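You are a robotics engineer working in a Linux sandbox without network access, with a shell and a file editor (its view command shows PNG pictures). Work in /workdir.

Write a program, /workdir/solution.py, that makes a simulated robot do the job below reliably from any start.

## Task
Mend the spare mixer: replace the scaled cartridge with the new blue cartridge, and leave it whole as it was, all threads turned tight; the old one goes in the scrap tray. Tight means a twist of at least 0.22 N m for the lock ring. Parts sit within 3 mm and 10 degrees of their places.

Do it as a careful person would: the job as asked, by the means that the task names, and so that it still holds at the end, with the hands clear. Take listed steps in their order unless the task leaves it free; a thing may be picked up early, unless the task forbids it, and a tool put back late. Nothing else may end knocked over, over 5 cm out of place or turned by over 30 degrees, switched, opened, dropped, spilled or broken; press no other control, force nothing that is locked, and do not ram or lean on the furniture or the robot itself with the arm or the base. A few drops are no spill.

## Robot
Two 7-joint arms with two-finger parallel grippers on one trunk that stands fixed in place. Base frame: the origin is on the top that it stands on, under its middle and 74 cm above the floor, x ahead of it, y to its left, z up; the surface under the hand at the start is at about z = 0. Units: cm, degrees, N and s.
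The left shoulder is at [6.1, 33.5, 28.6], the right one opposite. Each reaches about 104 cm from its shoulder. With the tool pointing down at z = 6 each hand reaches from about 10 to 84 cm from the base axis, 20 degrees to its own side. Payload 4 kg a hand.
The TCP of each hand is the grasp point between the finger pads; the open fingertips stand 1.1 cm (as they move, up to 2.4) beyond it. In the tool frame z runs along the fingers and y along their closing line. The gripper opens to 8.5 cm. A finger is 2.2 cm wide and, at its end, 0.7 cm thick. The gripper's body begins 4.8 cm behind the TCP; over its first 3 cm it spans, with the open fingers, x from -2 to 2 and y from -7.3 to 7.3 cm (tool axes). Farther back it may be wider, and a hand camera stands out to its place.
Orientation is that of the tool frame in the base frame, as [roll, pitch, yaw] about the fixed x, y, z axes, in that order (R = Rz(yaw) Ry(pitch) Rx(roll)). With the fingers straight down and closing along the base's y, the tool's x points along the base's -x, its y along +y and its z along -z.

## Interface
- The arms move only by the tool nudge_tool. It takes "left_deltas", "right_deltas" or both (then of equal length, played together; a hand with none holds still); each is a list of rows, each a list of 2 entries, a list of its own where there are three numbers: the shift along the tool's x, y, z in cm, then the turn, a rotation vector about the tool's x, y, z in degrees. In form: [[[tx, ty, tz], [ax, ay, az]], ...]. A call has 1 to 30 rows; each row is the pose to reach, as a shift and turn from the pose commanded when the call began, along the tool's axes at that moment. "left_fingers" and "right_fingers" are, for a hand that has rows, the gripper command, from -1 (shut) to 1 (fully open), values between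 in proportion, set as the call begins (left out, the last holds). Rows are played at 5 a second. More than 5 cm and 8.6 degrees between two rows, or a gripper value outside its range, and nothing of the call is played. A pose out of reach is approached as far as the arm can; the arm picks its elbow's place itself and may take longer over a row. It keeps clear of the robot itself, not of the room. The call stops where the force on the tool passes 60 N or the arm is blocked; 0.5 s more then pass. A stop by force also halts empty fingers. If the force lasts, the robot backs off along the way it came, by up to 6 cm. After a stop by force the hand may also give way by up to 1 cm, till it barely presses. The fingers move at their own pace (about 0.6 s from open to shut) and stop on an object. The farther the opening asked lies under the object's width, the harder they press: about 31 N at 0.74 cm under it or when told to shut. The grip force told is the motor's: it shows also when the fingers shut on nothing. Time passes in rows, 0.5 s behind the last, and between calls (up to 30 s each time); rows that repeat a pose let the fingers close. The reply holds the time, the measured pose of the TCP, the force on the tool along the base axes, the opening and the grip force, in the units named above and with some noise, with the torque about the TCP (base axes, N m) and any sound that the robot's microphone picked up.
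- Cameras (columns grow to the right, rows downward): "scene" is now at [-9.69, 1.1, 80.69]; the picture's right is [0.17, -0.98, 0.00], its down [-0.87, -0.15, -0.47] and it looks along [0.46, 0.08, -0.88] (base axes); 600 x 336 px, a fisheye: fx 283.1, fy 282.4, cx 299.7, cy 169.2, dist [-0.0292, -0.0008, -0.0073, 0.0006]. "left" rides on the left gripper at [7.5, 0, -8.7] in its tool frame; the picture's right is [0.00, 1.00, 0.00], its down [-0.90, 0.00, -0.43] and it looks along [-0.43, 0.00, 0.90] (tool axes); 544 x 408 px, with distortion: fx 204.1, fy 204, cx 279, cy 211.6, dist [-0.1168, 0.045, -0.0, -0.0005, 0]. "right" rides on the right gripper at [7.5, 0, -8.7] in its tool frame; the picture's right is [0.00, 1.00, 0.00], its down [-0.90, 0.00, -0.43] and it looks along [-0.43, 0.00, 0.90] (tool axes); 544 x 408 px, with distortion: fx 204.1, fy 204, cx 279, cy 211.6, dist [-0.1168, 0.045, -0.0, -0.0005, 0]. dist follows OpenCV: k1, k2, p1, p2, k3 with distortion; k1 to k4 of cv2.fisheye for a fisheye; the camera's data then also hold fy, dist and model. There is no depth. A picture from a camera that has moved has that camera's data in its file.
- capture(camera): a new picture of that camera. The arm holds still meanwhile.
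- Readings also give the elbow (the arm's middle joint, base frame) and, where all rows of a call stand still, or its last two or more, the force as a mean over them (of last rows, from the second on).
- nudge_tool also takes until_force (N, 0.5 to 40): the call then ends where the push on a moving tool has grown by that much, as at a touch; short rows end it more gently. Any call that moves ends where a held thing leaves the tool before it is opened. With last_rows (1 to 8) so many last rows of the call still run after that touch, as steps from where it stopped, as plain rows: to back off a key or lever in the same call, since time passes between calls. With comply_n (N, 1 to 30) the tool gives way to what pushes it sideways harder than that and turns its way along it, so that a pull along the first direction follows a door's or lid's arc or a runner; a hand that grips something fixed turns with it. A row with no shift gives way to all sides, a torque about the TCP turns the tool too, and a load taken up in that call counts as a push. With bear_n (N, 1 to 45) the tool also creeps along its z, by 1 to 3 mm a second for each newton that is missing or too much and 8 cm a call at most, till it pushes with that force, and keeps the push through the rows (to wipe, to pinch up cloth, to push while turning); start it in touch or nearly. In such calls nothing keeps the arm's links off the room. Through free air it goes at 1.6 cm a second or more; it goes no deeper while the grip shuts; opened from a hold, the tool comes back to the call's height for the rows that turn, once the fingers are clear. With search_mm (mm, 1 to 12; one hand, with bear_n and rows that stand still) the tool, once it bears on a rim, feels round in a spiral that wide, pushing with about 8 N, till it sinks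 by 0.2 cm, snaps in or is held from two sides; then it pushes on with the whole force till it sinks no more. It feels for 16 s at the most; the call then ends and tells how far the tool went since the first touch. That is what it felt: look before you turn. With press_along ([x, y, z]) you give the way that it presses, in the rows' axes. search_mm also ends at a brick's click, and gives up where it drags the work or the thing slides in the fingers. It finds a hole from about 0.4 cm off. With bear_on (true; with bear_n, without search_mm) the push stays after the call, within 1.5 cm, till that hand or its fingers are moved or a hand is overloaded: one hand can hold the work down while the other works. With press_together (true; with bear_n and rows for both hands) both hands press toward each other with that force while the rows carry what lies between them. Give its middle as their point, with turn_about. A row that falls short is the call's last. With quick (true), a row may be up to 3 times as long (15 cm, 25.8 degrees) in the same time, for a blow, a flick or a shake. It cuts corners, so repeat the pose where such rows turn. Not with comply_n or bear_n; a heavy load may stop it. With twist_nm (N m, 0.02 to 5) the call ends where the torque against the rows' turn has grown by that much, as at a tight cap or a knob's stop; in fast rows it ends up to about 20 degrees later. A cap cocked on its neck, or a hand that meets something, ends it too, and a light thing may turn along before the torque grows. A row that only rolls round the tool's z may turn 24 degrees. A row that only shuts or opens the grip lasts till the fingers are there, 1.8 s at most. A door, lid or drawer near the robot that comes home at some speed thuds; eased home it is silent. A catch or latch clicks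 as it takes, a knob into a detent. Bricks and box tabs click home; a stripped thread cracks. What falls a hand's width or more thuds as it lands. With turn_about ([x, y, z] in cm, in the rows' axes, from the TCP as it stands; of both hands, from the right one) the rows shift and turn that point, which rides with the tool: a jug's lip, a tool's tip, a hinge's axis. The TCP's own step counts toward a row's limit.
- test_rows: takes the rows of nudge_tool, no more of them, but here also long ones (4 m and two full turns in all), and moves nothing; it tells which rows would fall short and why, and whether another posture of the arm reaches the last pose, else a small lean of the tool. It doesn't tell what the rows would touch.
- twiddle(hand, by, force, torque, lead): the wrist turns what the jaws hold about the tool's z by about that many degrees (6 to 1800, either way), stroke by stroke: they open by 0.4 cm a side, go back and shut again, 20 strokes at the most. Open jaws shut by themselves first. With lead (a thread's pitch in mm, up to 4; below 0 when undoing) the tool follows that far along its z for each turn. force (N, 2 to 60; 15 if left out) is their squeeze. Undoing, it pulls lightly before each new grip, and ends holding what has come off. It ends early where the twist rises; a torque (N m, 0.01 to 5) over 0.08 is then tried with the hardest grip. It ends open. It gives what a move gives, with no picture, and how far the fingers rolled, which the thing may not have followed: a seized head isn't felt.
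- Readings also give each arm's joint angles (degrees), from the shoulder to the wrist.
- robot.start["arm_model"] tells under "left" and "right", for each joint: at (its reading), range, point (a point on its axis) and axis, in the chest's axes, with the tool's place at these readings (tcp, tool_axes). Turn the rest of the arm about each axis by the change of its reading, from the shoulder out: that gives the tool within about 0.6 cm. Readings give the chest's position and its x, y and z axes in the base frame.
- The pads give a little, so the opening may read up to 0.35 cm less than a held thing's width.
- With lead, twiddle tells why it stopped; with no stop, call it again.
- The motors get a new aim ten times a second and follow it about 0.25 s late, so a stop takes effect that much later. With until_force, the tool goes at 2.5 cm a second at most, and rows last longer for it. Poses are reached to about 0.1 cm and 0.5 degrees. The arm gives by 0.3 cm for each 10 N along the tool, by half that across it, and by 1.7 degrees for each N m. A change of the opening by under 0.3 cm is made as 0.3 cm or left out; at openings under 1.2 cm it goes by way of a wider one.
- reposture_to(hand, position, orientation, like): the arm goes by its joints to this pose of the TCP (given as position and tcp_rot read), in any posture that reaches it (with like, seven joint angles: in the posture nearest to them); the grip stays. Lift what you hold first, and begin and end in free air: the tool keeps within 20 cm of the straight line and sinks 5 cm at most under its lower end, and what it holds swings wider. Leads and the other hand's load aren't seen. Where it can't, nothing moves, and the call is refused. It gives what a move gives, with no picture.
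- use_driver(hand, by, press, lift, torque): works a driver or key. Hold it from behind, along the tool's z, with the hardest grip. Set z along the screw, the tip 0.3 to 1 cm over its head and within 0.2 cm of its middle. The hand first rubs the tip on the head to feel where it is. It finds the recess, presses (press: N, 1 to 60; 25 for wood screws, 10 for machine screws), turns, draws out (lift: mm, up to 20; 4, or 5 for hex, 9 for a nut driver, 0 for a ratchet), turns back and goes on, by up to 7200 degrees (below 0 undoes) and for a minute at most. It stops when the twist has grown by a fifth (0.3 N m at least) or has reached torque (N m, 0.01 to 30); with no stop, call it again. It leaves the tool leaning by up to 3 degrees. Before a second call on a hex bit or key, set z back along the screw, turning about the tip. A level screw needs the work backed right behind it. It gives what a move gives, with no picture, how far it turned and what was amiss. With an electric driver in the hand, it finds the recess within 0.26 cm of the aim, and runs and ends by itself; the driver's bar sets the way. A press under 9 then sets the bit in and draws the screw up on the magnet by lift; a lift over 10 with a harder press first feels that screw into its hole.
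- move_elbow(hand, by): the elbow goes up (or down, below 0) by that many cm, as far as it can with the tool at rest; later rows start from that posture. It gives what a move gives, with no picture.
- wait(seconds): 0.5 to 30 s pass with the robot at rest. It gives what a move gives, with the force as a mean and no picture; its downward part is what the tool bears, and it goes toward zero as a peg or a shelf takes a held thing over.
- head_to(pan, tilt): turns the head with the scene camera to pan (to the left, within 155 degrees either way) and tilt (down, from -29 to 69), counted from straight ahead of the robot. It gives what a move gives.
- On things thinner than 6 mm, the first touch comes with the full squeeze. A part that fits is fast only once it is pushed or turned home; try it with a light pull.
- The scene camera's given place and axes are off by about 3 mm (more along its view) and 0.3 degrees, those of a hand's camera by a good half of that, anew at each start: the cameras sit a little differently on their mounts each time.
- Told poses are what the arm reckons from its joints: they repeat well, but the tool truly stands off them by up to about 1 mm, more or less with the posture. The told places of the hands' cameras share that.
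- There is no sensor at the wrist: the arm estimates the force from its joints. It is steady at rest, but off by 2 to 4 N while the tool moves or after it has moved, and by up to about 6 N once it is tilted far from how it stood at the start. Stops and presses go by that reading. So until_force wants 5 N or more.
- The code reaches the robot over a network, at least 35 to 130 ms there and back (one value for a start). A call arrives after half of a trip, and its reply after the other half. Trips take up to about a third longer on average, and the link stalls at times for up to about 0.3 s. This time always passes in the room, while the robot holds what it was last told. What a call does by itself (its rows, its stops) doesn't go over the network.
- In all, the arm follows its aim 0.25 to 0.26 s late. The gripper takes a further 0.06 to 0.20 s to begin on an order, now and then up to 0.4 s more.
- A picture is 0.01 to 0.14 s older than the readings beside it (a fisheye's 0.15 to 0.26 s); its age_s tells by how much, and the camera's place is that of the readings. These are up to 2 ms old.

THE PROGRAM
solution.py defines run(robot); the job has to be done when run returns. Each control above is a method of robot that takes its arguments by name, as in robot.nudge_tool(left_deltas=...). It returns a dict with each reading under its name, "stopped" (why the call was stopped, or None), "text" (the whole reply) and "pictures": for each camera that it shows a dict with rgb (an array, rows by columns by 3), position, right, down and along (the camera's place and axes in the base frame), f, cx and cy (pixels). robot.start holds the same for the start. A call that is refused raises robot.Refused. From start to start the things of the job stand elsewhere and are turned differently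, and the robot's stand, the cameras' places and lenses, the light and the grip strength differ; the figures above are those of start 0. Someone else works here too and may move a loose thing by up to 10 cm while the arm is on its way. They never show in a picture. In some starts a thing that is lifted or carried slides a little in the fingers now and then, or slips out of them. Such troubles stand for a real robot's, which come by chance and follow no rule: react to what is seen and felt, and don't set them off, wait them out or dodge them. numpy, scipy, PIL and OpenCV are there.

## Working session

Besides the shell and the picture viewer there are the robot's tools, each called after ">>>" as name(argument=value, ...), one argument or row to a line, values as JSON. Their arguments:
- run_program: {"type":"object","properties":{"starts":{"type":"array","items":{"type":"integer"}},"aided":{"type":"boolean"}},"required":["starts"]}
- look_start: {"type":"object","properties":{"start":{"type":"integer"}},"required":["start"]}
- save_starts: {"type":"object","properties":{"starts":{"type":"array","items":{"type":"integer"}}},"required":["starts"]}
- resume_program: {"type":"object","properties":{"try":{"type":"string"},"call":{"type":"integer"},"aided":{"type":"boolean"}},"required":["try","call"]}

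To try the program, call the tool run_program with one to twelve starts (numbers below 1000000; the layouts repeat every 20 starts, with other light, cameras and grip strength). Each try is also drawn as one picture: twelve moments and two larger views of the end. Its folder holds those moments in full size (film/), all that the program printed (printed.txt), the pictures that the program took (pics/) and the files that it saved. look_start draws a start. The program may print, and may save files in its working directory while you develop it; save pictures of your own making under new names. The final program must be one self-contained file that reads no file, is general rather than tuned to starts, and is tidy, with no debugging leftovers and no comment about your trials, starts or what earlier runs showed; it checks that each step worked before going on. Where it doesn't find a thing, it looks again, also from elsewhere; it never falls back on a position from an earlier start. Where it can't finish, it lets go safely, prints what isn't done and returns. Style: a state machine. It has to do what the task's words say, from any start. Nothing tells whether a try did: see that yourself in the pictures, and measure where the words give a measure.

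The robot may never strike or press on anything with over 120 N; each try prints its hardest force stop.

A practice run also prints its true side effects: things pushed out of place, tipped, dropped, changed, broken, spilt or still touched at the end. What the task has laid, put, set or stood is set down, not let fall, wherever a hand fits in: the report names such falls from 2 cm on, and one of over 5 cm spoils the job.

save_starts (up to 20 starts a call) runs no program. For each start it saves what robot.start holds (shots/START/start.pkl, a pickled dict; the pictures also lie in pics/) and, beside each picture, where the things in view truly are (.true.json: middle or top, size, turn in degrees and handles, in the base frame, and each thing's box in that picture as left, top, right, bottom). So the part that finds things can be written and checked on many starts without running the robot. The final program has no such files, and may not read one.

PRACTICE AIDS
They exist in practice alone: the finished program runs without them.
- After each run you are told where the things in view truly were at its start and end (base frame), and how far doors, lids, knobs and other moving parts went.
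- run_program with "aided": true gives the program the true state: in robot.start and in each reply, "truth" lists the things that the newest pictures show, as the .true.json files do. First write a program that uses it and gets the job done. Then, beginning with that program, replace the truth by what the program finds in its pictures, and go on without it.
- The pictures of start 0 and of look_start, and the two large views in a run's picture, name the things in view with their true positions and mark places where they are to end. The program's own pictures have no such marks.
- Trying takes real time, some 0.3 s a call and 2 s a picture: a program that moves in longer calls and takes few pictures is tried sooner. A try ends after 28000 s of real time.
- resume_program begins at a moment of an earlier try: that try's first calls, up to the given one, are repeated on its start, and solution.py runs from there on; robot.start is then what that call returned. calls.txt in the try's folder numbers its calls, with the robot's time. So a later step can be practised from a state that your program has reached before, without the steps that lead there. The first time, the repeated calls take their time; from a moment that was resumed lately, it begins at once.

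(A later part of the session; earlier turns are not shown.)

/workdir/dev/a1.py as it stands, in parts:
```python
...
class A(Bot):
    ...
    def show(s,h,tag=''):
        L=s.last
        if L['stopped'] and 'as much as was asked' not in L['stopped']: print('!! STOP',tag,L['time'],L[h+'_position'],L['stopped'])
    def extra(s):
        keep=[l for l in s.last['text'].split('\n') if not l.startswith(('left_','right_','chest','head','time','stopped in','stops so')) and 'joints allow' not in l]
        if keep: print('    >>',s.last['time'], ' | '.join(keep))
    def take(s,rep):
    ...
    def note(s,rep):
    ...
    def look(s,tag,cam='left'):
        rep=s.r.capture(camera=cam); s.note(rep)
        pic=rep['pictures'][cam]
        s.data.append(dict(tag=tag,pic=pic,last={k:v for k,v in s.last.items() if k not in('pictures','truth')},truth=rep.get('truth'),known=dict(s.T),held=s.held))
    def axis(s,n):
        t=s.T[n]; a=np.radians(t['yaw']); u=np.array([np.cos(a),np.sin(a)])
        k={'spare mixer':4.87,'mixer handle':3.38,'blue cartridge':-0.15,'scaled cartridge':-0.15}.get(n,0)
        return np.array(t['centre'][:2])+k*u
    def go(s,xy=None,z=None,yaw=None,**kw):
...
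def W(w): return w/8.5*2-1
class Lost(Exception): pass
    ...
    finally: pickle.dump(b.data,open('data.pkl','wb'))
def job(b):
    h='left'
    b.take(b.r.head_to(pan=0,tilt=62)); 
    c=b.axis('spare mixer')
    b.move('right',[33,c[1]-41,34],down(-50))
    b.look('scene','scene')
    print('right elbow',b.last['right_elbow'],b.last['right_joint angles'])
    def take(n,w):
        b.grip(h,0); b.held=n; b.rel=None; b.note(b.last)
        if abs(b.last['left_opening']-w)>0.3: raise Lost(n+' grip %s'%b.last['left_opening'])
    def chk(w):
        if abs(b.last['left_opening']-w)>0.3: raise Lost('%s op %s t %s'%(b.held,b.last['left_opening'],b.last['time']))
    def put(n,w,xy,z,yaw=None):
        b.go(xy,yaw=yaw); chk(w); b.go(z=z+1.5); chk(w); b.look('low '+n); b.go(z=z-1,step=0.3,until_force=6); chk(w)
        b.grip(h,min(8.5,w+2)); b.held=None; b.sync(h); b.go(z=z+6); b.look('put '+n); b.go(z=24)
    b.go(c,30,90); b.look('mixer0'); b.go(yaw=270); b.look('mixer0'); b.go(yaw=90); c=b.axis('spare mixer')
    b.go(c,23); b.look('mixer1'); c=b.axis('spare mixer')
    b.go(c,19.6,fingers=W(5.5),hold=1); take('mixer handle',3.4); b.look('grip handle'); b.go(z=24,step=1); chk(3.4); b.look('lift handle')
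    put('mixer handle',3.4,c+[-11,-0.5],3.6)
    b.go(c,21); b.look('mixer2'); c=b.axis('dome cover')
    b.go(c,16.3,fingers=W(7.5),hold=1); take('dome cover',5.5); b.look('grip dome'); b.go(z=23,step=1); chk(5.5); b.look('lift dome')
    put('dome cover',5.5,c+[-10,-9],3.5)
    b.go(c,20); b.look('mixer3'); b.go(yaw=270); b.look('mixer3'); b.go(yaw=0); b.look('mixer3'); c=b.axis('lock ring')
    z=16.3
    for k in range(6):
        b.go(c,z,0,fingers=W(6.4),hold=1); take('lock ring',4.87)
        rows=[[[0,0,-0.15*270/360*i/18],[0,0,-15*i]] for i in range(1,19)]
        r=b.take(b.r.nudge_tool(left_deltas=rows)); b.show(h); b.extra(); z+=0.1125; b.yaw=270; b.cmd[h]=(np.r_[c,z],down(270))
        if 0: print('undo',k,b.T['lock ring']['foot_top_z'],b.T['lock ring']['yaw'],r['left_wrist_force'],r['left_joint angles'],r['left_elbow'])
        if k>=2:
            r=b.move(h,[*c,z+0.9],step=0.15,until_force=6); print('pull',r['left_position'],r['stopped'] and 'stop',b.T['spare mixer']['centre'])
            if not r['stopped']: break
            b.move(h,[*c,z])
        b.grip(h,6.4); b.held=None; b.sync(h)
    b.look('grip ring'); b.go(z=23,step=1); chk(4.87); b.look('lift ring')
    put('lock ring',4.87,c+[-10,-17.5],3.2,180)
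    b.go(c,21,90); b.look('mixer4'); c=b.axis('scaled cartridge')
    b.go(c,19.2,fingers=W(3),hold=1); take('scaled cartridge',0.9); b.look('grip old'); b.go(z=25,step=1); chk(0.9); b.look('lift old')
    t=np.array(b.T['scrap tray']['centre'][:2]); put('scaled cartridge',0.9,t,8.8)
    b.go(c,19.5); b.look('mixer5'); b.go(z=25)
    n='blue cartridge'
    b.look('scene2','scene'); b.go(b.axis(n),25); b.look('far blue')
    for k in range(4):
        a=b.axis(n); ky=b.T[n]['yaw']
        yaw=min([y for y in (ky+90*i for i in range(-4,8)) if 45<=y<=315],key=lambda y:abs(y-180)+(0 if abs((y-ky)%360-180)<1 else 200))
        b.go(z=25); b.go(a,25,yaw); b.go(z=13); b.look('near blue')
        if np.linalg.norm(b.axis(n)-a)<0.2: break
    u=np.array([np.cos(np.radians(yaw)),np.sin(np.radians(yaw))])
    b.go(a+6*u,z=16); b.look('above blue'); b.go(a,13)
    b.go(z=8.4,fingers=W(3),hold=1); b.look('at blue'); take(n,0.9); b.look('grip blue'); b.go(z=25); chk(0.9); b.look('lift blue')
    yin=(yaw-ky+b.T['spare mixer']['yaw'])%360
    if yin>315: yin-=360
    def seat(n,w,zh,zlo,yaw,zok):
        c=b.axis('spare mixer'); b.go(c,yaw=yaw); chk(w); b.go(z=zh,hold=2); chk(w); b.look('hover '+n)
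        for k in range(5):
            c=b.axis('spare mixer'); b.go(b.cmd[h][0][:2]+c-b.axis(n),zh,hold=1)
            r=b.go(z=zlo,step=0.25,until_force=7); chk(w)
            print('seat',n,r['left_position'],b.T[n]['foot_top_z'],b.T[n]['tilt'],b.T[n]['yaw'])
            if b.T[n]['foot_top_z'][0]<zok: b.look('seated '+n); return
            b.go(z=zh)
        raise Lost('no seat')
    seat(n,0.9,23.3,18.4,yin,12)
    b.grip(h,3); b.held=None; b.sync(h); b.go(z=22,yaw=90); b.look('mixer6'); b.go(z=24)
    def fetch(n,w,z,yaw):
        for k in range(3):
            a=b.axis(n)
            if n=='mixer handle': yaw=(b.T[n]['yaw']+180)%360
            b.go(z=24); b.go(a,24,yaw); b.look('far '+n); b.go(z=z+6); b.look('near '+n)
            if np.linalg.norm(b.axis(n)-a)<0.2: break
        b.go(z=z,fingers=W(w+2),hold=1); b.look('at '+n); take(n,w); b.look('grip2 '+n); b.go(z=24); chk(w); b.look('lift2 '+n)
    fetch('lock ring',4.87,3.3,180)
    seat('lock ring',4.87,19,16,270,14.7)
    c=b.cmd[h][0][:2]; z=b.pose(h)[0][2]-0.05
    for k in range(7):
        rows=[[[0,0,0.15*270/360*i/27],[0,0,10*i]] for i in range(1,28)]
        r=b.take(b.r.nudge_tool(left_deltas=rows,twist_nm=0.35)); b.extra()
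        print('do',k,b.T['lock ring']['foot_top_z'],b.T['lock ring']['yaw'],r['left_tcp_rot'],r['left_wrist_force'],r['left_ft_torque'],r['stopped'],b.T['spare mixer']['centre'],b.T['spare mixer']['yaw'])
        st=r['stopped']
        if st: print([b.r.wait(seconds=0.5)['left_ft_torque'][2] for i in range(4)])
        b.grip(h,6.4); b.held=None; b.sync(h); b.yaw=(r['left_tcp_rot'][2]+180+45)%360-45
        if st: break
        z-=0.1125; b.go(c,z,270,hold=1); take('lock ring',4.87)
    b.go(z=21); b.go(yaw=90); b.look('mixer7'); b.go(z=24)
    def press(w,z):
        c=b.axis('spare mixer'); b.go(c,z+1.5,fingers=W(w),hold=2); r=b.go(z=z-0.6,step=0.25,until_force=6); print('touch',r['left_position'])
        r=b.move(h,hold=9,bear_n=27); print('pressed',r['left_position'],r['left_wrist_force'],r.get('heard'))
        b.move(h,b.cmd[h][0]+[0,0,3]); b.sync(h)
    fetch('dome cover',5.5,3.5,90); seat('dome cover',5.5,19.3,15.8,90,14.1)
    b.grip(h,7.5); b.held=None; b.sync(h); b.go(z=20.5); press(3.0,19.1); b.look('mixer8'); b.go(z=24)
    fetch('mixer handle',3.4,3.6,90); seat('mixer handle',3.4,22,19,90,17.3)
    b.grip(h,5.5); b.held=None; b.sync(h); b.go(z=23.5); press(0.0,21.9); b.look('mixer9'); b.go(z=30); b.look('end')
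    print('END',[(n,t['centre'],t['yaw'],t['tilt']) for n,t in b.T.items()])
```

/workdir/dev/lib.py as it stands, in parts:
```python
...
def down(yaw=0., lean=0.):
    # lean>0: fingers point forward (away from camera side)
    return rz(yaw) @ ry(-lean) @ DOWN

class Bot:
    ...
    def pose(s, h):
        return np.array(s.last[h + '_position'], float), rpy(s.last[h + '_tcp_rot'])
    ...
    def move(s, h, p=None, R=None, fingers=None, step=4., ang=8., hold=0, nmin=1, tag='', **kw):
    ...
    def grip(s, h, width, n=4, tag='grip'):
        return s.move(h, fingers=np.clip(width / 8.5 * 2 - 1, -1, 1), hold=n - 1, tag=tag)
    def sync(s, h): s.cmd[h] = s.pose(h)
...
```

View /workdir/pics/m.png

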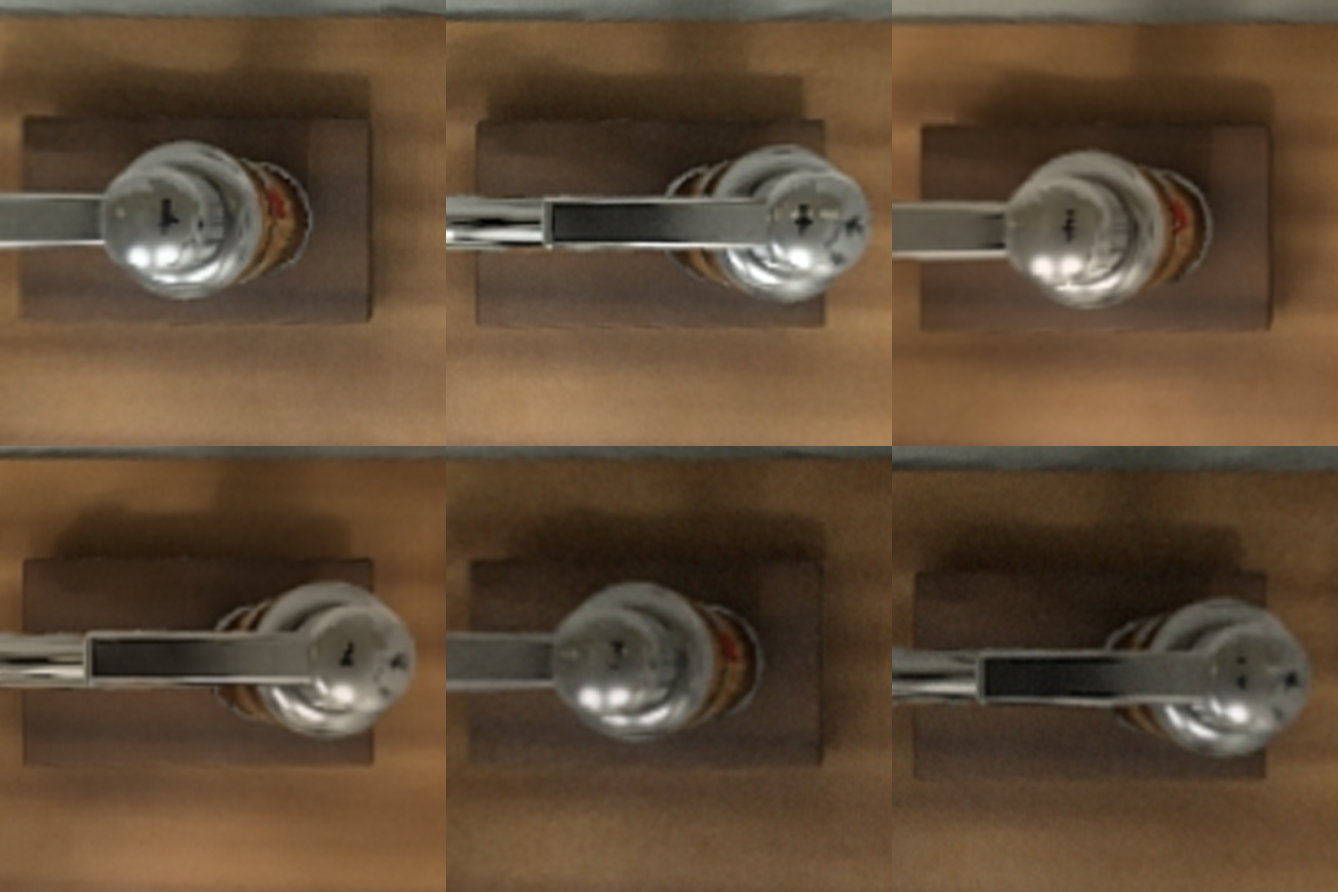

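```bash
cd /workdir/dev && python3 - <<'E'
s=open('a1.py').read()
head=s[:s.index('def job(b):')]
head=head.replace("if keep: print('    >>'","keep=[l for l in keep if 'pop' not in l and 'snap' not in l and 'as much as was asked' not in l and 'press' not in l]\n        if keep: print('    >>'")
job='''
def job(b):
    h='left'
    b.take(b.r.head_to(pan=0,tilt=62))
    c=b.axis('spare mixer')
    b.move('right',[33,c[1]-41,34],down(-50))
    b.look('scene','scene')
    print('right elbow',b.last['right_elbow'])
    WD={'mixer handle':3.4,'dome cover':5.5,'lock ring':4.87,'scaled cartridge':0.9,'blue cartridge':0.9}
    GZ={'mixer handle':2.6,'dome cover':2.5,'lock ring':2.25,'scaled cartridge':7.4,'blue cartridge':7.4}
    def U(y): return np.array([np.cos(np.radians(y)),np.sin(np.radians(y))])
    def take(n):
        b.grip(h,0); b.held=n; b.rel=None; b.note(b.last)
        if abs(b.last['left_opening']-WD[n])>0.3: raise Lost(n+' grip %s'%b.last['left_opening'])
    def chk():
        if abs(b.last['left_opening']-WD[b.held])>0.3: raise Lost('%s op %s t %s tcp %s'%(b.held,b.last['left_opening'],b.last['time'],b.last['left_position']))
    def nadir(tag,a,z,yaw): b.go(a+7.5*U(yaw),z,yaw); b.look('nadir '+tag)
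    def pick(n,yaw,nad=False):
        for k in range(4):
            a=b.axis(n); ky=b.T[n]['yaw']; z=b.T[n]['foot_top_z'][0]+GZ[n]
            if n=='mixer handle': yaw=(ky+180)%360
            if n=='blue cartridge': yaw=min([y for y in (ky+90*i for i in range(-4,8)) if 0<=y<=300],key=lambda y:abs(y-150)+(0 if abs((y-ky)%360-180)<1 else 200))
            if b.cmd[h][0][2]<24: b.go(z=24)
            b.go(a,24,yaw,fingers=W(WD[n]+2)); b.look('far '+n)
            if np.linalg.norm(b.axis(n)-a)>0.2: continue
            if z<10:
                b.go(z=z+5); b.look('near '+n)
                if np.linalg.norm(b.axis(n)-a)>0.2: continue
                if nad and (n!='mixer handle' or a[0]<c[0]-9):
                    nadir(n,a,z+5,yaw); b.go(a)
            b.go(z=z,hold=1); b.look('at '+n)
            if np.linalg.norm(b.axis(n)-a)<0.2: break
        take(n); b.look('grip '+n); b.go(z=z+4,step=1); chk(); b.look('lift '+n); b.go(z=max(z+5,24.5)); chk()
        return yaw,ky
    def put(xy,yaw=None):
        n=b.held; z=1+GZ[n]+(0.4 if 'scaled' in n else 0)
        b.go(xy,yaw=yaw); chk(); b.go(z=z+2); chk(); b.look('low '+n); b.go(z=z-1,step=0.3,until_force=6); chk()
        b.grip(h,WD[n]+2); b.held=None; b.sync(h); b.go(z=z+5); b.look('put '+n); b.go(z=24)
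    def retry(n,f):
        for k in range(4):
            try: return f()
            except Lost as e:
                b.held=None; b.take(b.r.wait(seconds=2)); b.sync(h); b.go(z=28); b.go(fingers=1); b.look('lost '+n); b.look('lost '+n,'scene'); t=b.T[n]
                print('LOST',e,'now',t['centre'],t['yaw'],t['tilt'],t['foot_top_z'],'mixer',c)
                if t['tilt']>4: raise
    def seat(zh,zlo,yaw,zok):
        n=b.held; c=b.axis('spare mixer'); b.go(c,yaw=yaw); chk(); b.go(z=zh,hold=2); chk(); b.look('hover '+n)
        for k in range(5):
            c=b.axis('spare mixer'); b.go(b.cmd[h][0][:2]+c-b.axis(n),zh,hold=1)
            r=b.go(z=zlo,step=0.25,until_force=7); chk()
            print('seat',n,r['left_position'][2],b.T[n]['foot_top_z'][0],b.T[n]['tilt'])
            if b.T[n]['foot_top_z'][0]<zok: b.look('seated '+n); return
            b.go(z=zh)
        raise Lost('no seat')
    def survey(tag,z):
        for y in (90,180,270): b.go(c,z,y); b.look(tag)
        nadir(tag,c,z+1,180); nadir(tag,c,z+1,90); b.go(z=24)
    b.go(c,30,90); b.look('mixer0'); survey('mixer1',24)
    retry('mixer handle',lambda:(pick('mixer handle',90),put(c+[-11,-2],90)))
    survey('mixer2',22)
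    retry('dome cover',lambda:(pick('dome cover',90),put(c+[-10.5,-10],90)))
    survey('mixer3',22); b.go(c,21,0); b.look('mixer3'); c=b.axis('lock ring')
    z=16.3
    for k in range(4):
        b.go(c,z,0,fingers=W(6.4),hold=1); take('lock ring')
        rows=[[[0,0,-0.15*270/360*i/18],[0,0,-15*i]] for i in range(1,19)]
        r=b.take(b.r.nudge_tool(left_deltas=rows)); b.show(h); b.extra(); z+=0.1125; b.yaw=270; b.cmd[h]=(np.r_[c,z],down(270))
        if k==3: b.go(z=z+0.2)
        b.grip(h,6.4); b.held=None; b.sync(h)
    retry('lock ring',lambda:(pick('lock ring',270),put(c+[-10,-18.5],90)))
    survey('mixer4',22)
    retry('scaled cartridge',lambda:(pick('scaled cartridge',90),put(np.array(b.T['scrap tray']['centre'][:2]))))
    survey('mixer5',20)
    def blue():
        yaw,ky=pick('blue cartridge',0,True)
        yin=(yaw-ky+b.T['spare mixer']['yaw'])%360
        seat(23.8,18.4,yin-360*(yin>315),12)
    retry('blue cartridge',blue)
    b.grip(h,3); b.held=None; b.sync(h); b.go(z=22); survey('mixer6',22)
    retry('lock ring',lambda:(pick('lock ring',90,True),seat(20,16,270,14.7)))
    c=b.cmd[h][0][:2]; z=b.pose(h)[0][2]-0.05
    for k in range(7):
        rows=[[[0,0,0.15*270/360*i/27],[0,0,10*i]] for i in range(1,28)]
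        r=b.take(b.r.nudge_tool(left_deltas=rows,twist_nm=0.35))
        st=r['stopped']
        if st:
            b.sync(h); y0=b.T['lock ring']['yaw']; out=[]
            b.yaw=(r['left_tcp_rot'][2]+180+45)%360-45
            if b.yaw<40:
                b.grip(h,6.4); b.held=None; b.sync(h); b.go(c,z,200,hold=1); take('lock ring')
            for i in range(6):
                b.yaw-=4; r=b.move(h,None,down(b.yaw),hold=3,ang=2); out.append((r['left_ft_torque'][2],round(r['left_tcp_rot'][2]-b.yaw)%360-180,b.T['lock ring']['yaw']))
            print('tight',k,y0,out,b.T['spare mixer']['yaw'])
        b.grip(h,6.4); b.held=None; b.sync(h); b.yaw=(r['left_tcp_rot'][2]+180+45)%360-45
        if st: break
        z-=0.1125; b.go(c,z,270,hold=1); take('lock ring')
    b.go(z=22); b.go(yaw=90); b.look('mixer7'); b.go(z=24)
    def press(w,z):
        c=b.axis('spare mixer'); b.go(c,z+1.5,fingers=W(w),hold=2); r=b.go(z=z-0.6,step=0.25,until_force=6); t=r['left_position'][2]
        r=b.move(h,hold=9,bear_n=27); print('pressed',t,r['left_position'][2],r.get('heard'))
        b.move(h,b.cmd[h][0]+[0,0,3]); b.sync(h)
    retry('dome cover',lambda:(pick('dome cover',90,True),seat(20.5,15.8,90,14.1)))
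    b.grip(h,7.5); b.held=None; b.sync(h); b.go(z=20.5); press(3.0,19.1); b.go(z=22); b.look('mixer8'); b.go(z=24)
    retry('mixer handle',lambda:(pick('mixer handle',90,True),seat(23,19,90,17.3)))
    b.grip(h,5.5); b.held=None; b.sync(h); b.go(z=23.5); press(0.0,21.9); b.look('mixer9'); b.go(z=30); b.look('end')
    print('END')
'''
open('a2.py','w').write(head+job)
E
cat lib.py a2.py > ../solution.py; python3 -c "import ast;ast.parse(open('../solution.py').read())"
```

```text
(no output)
```

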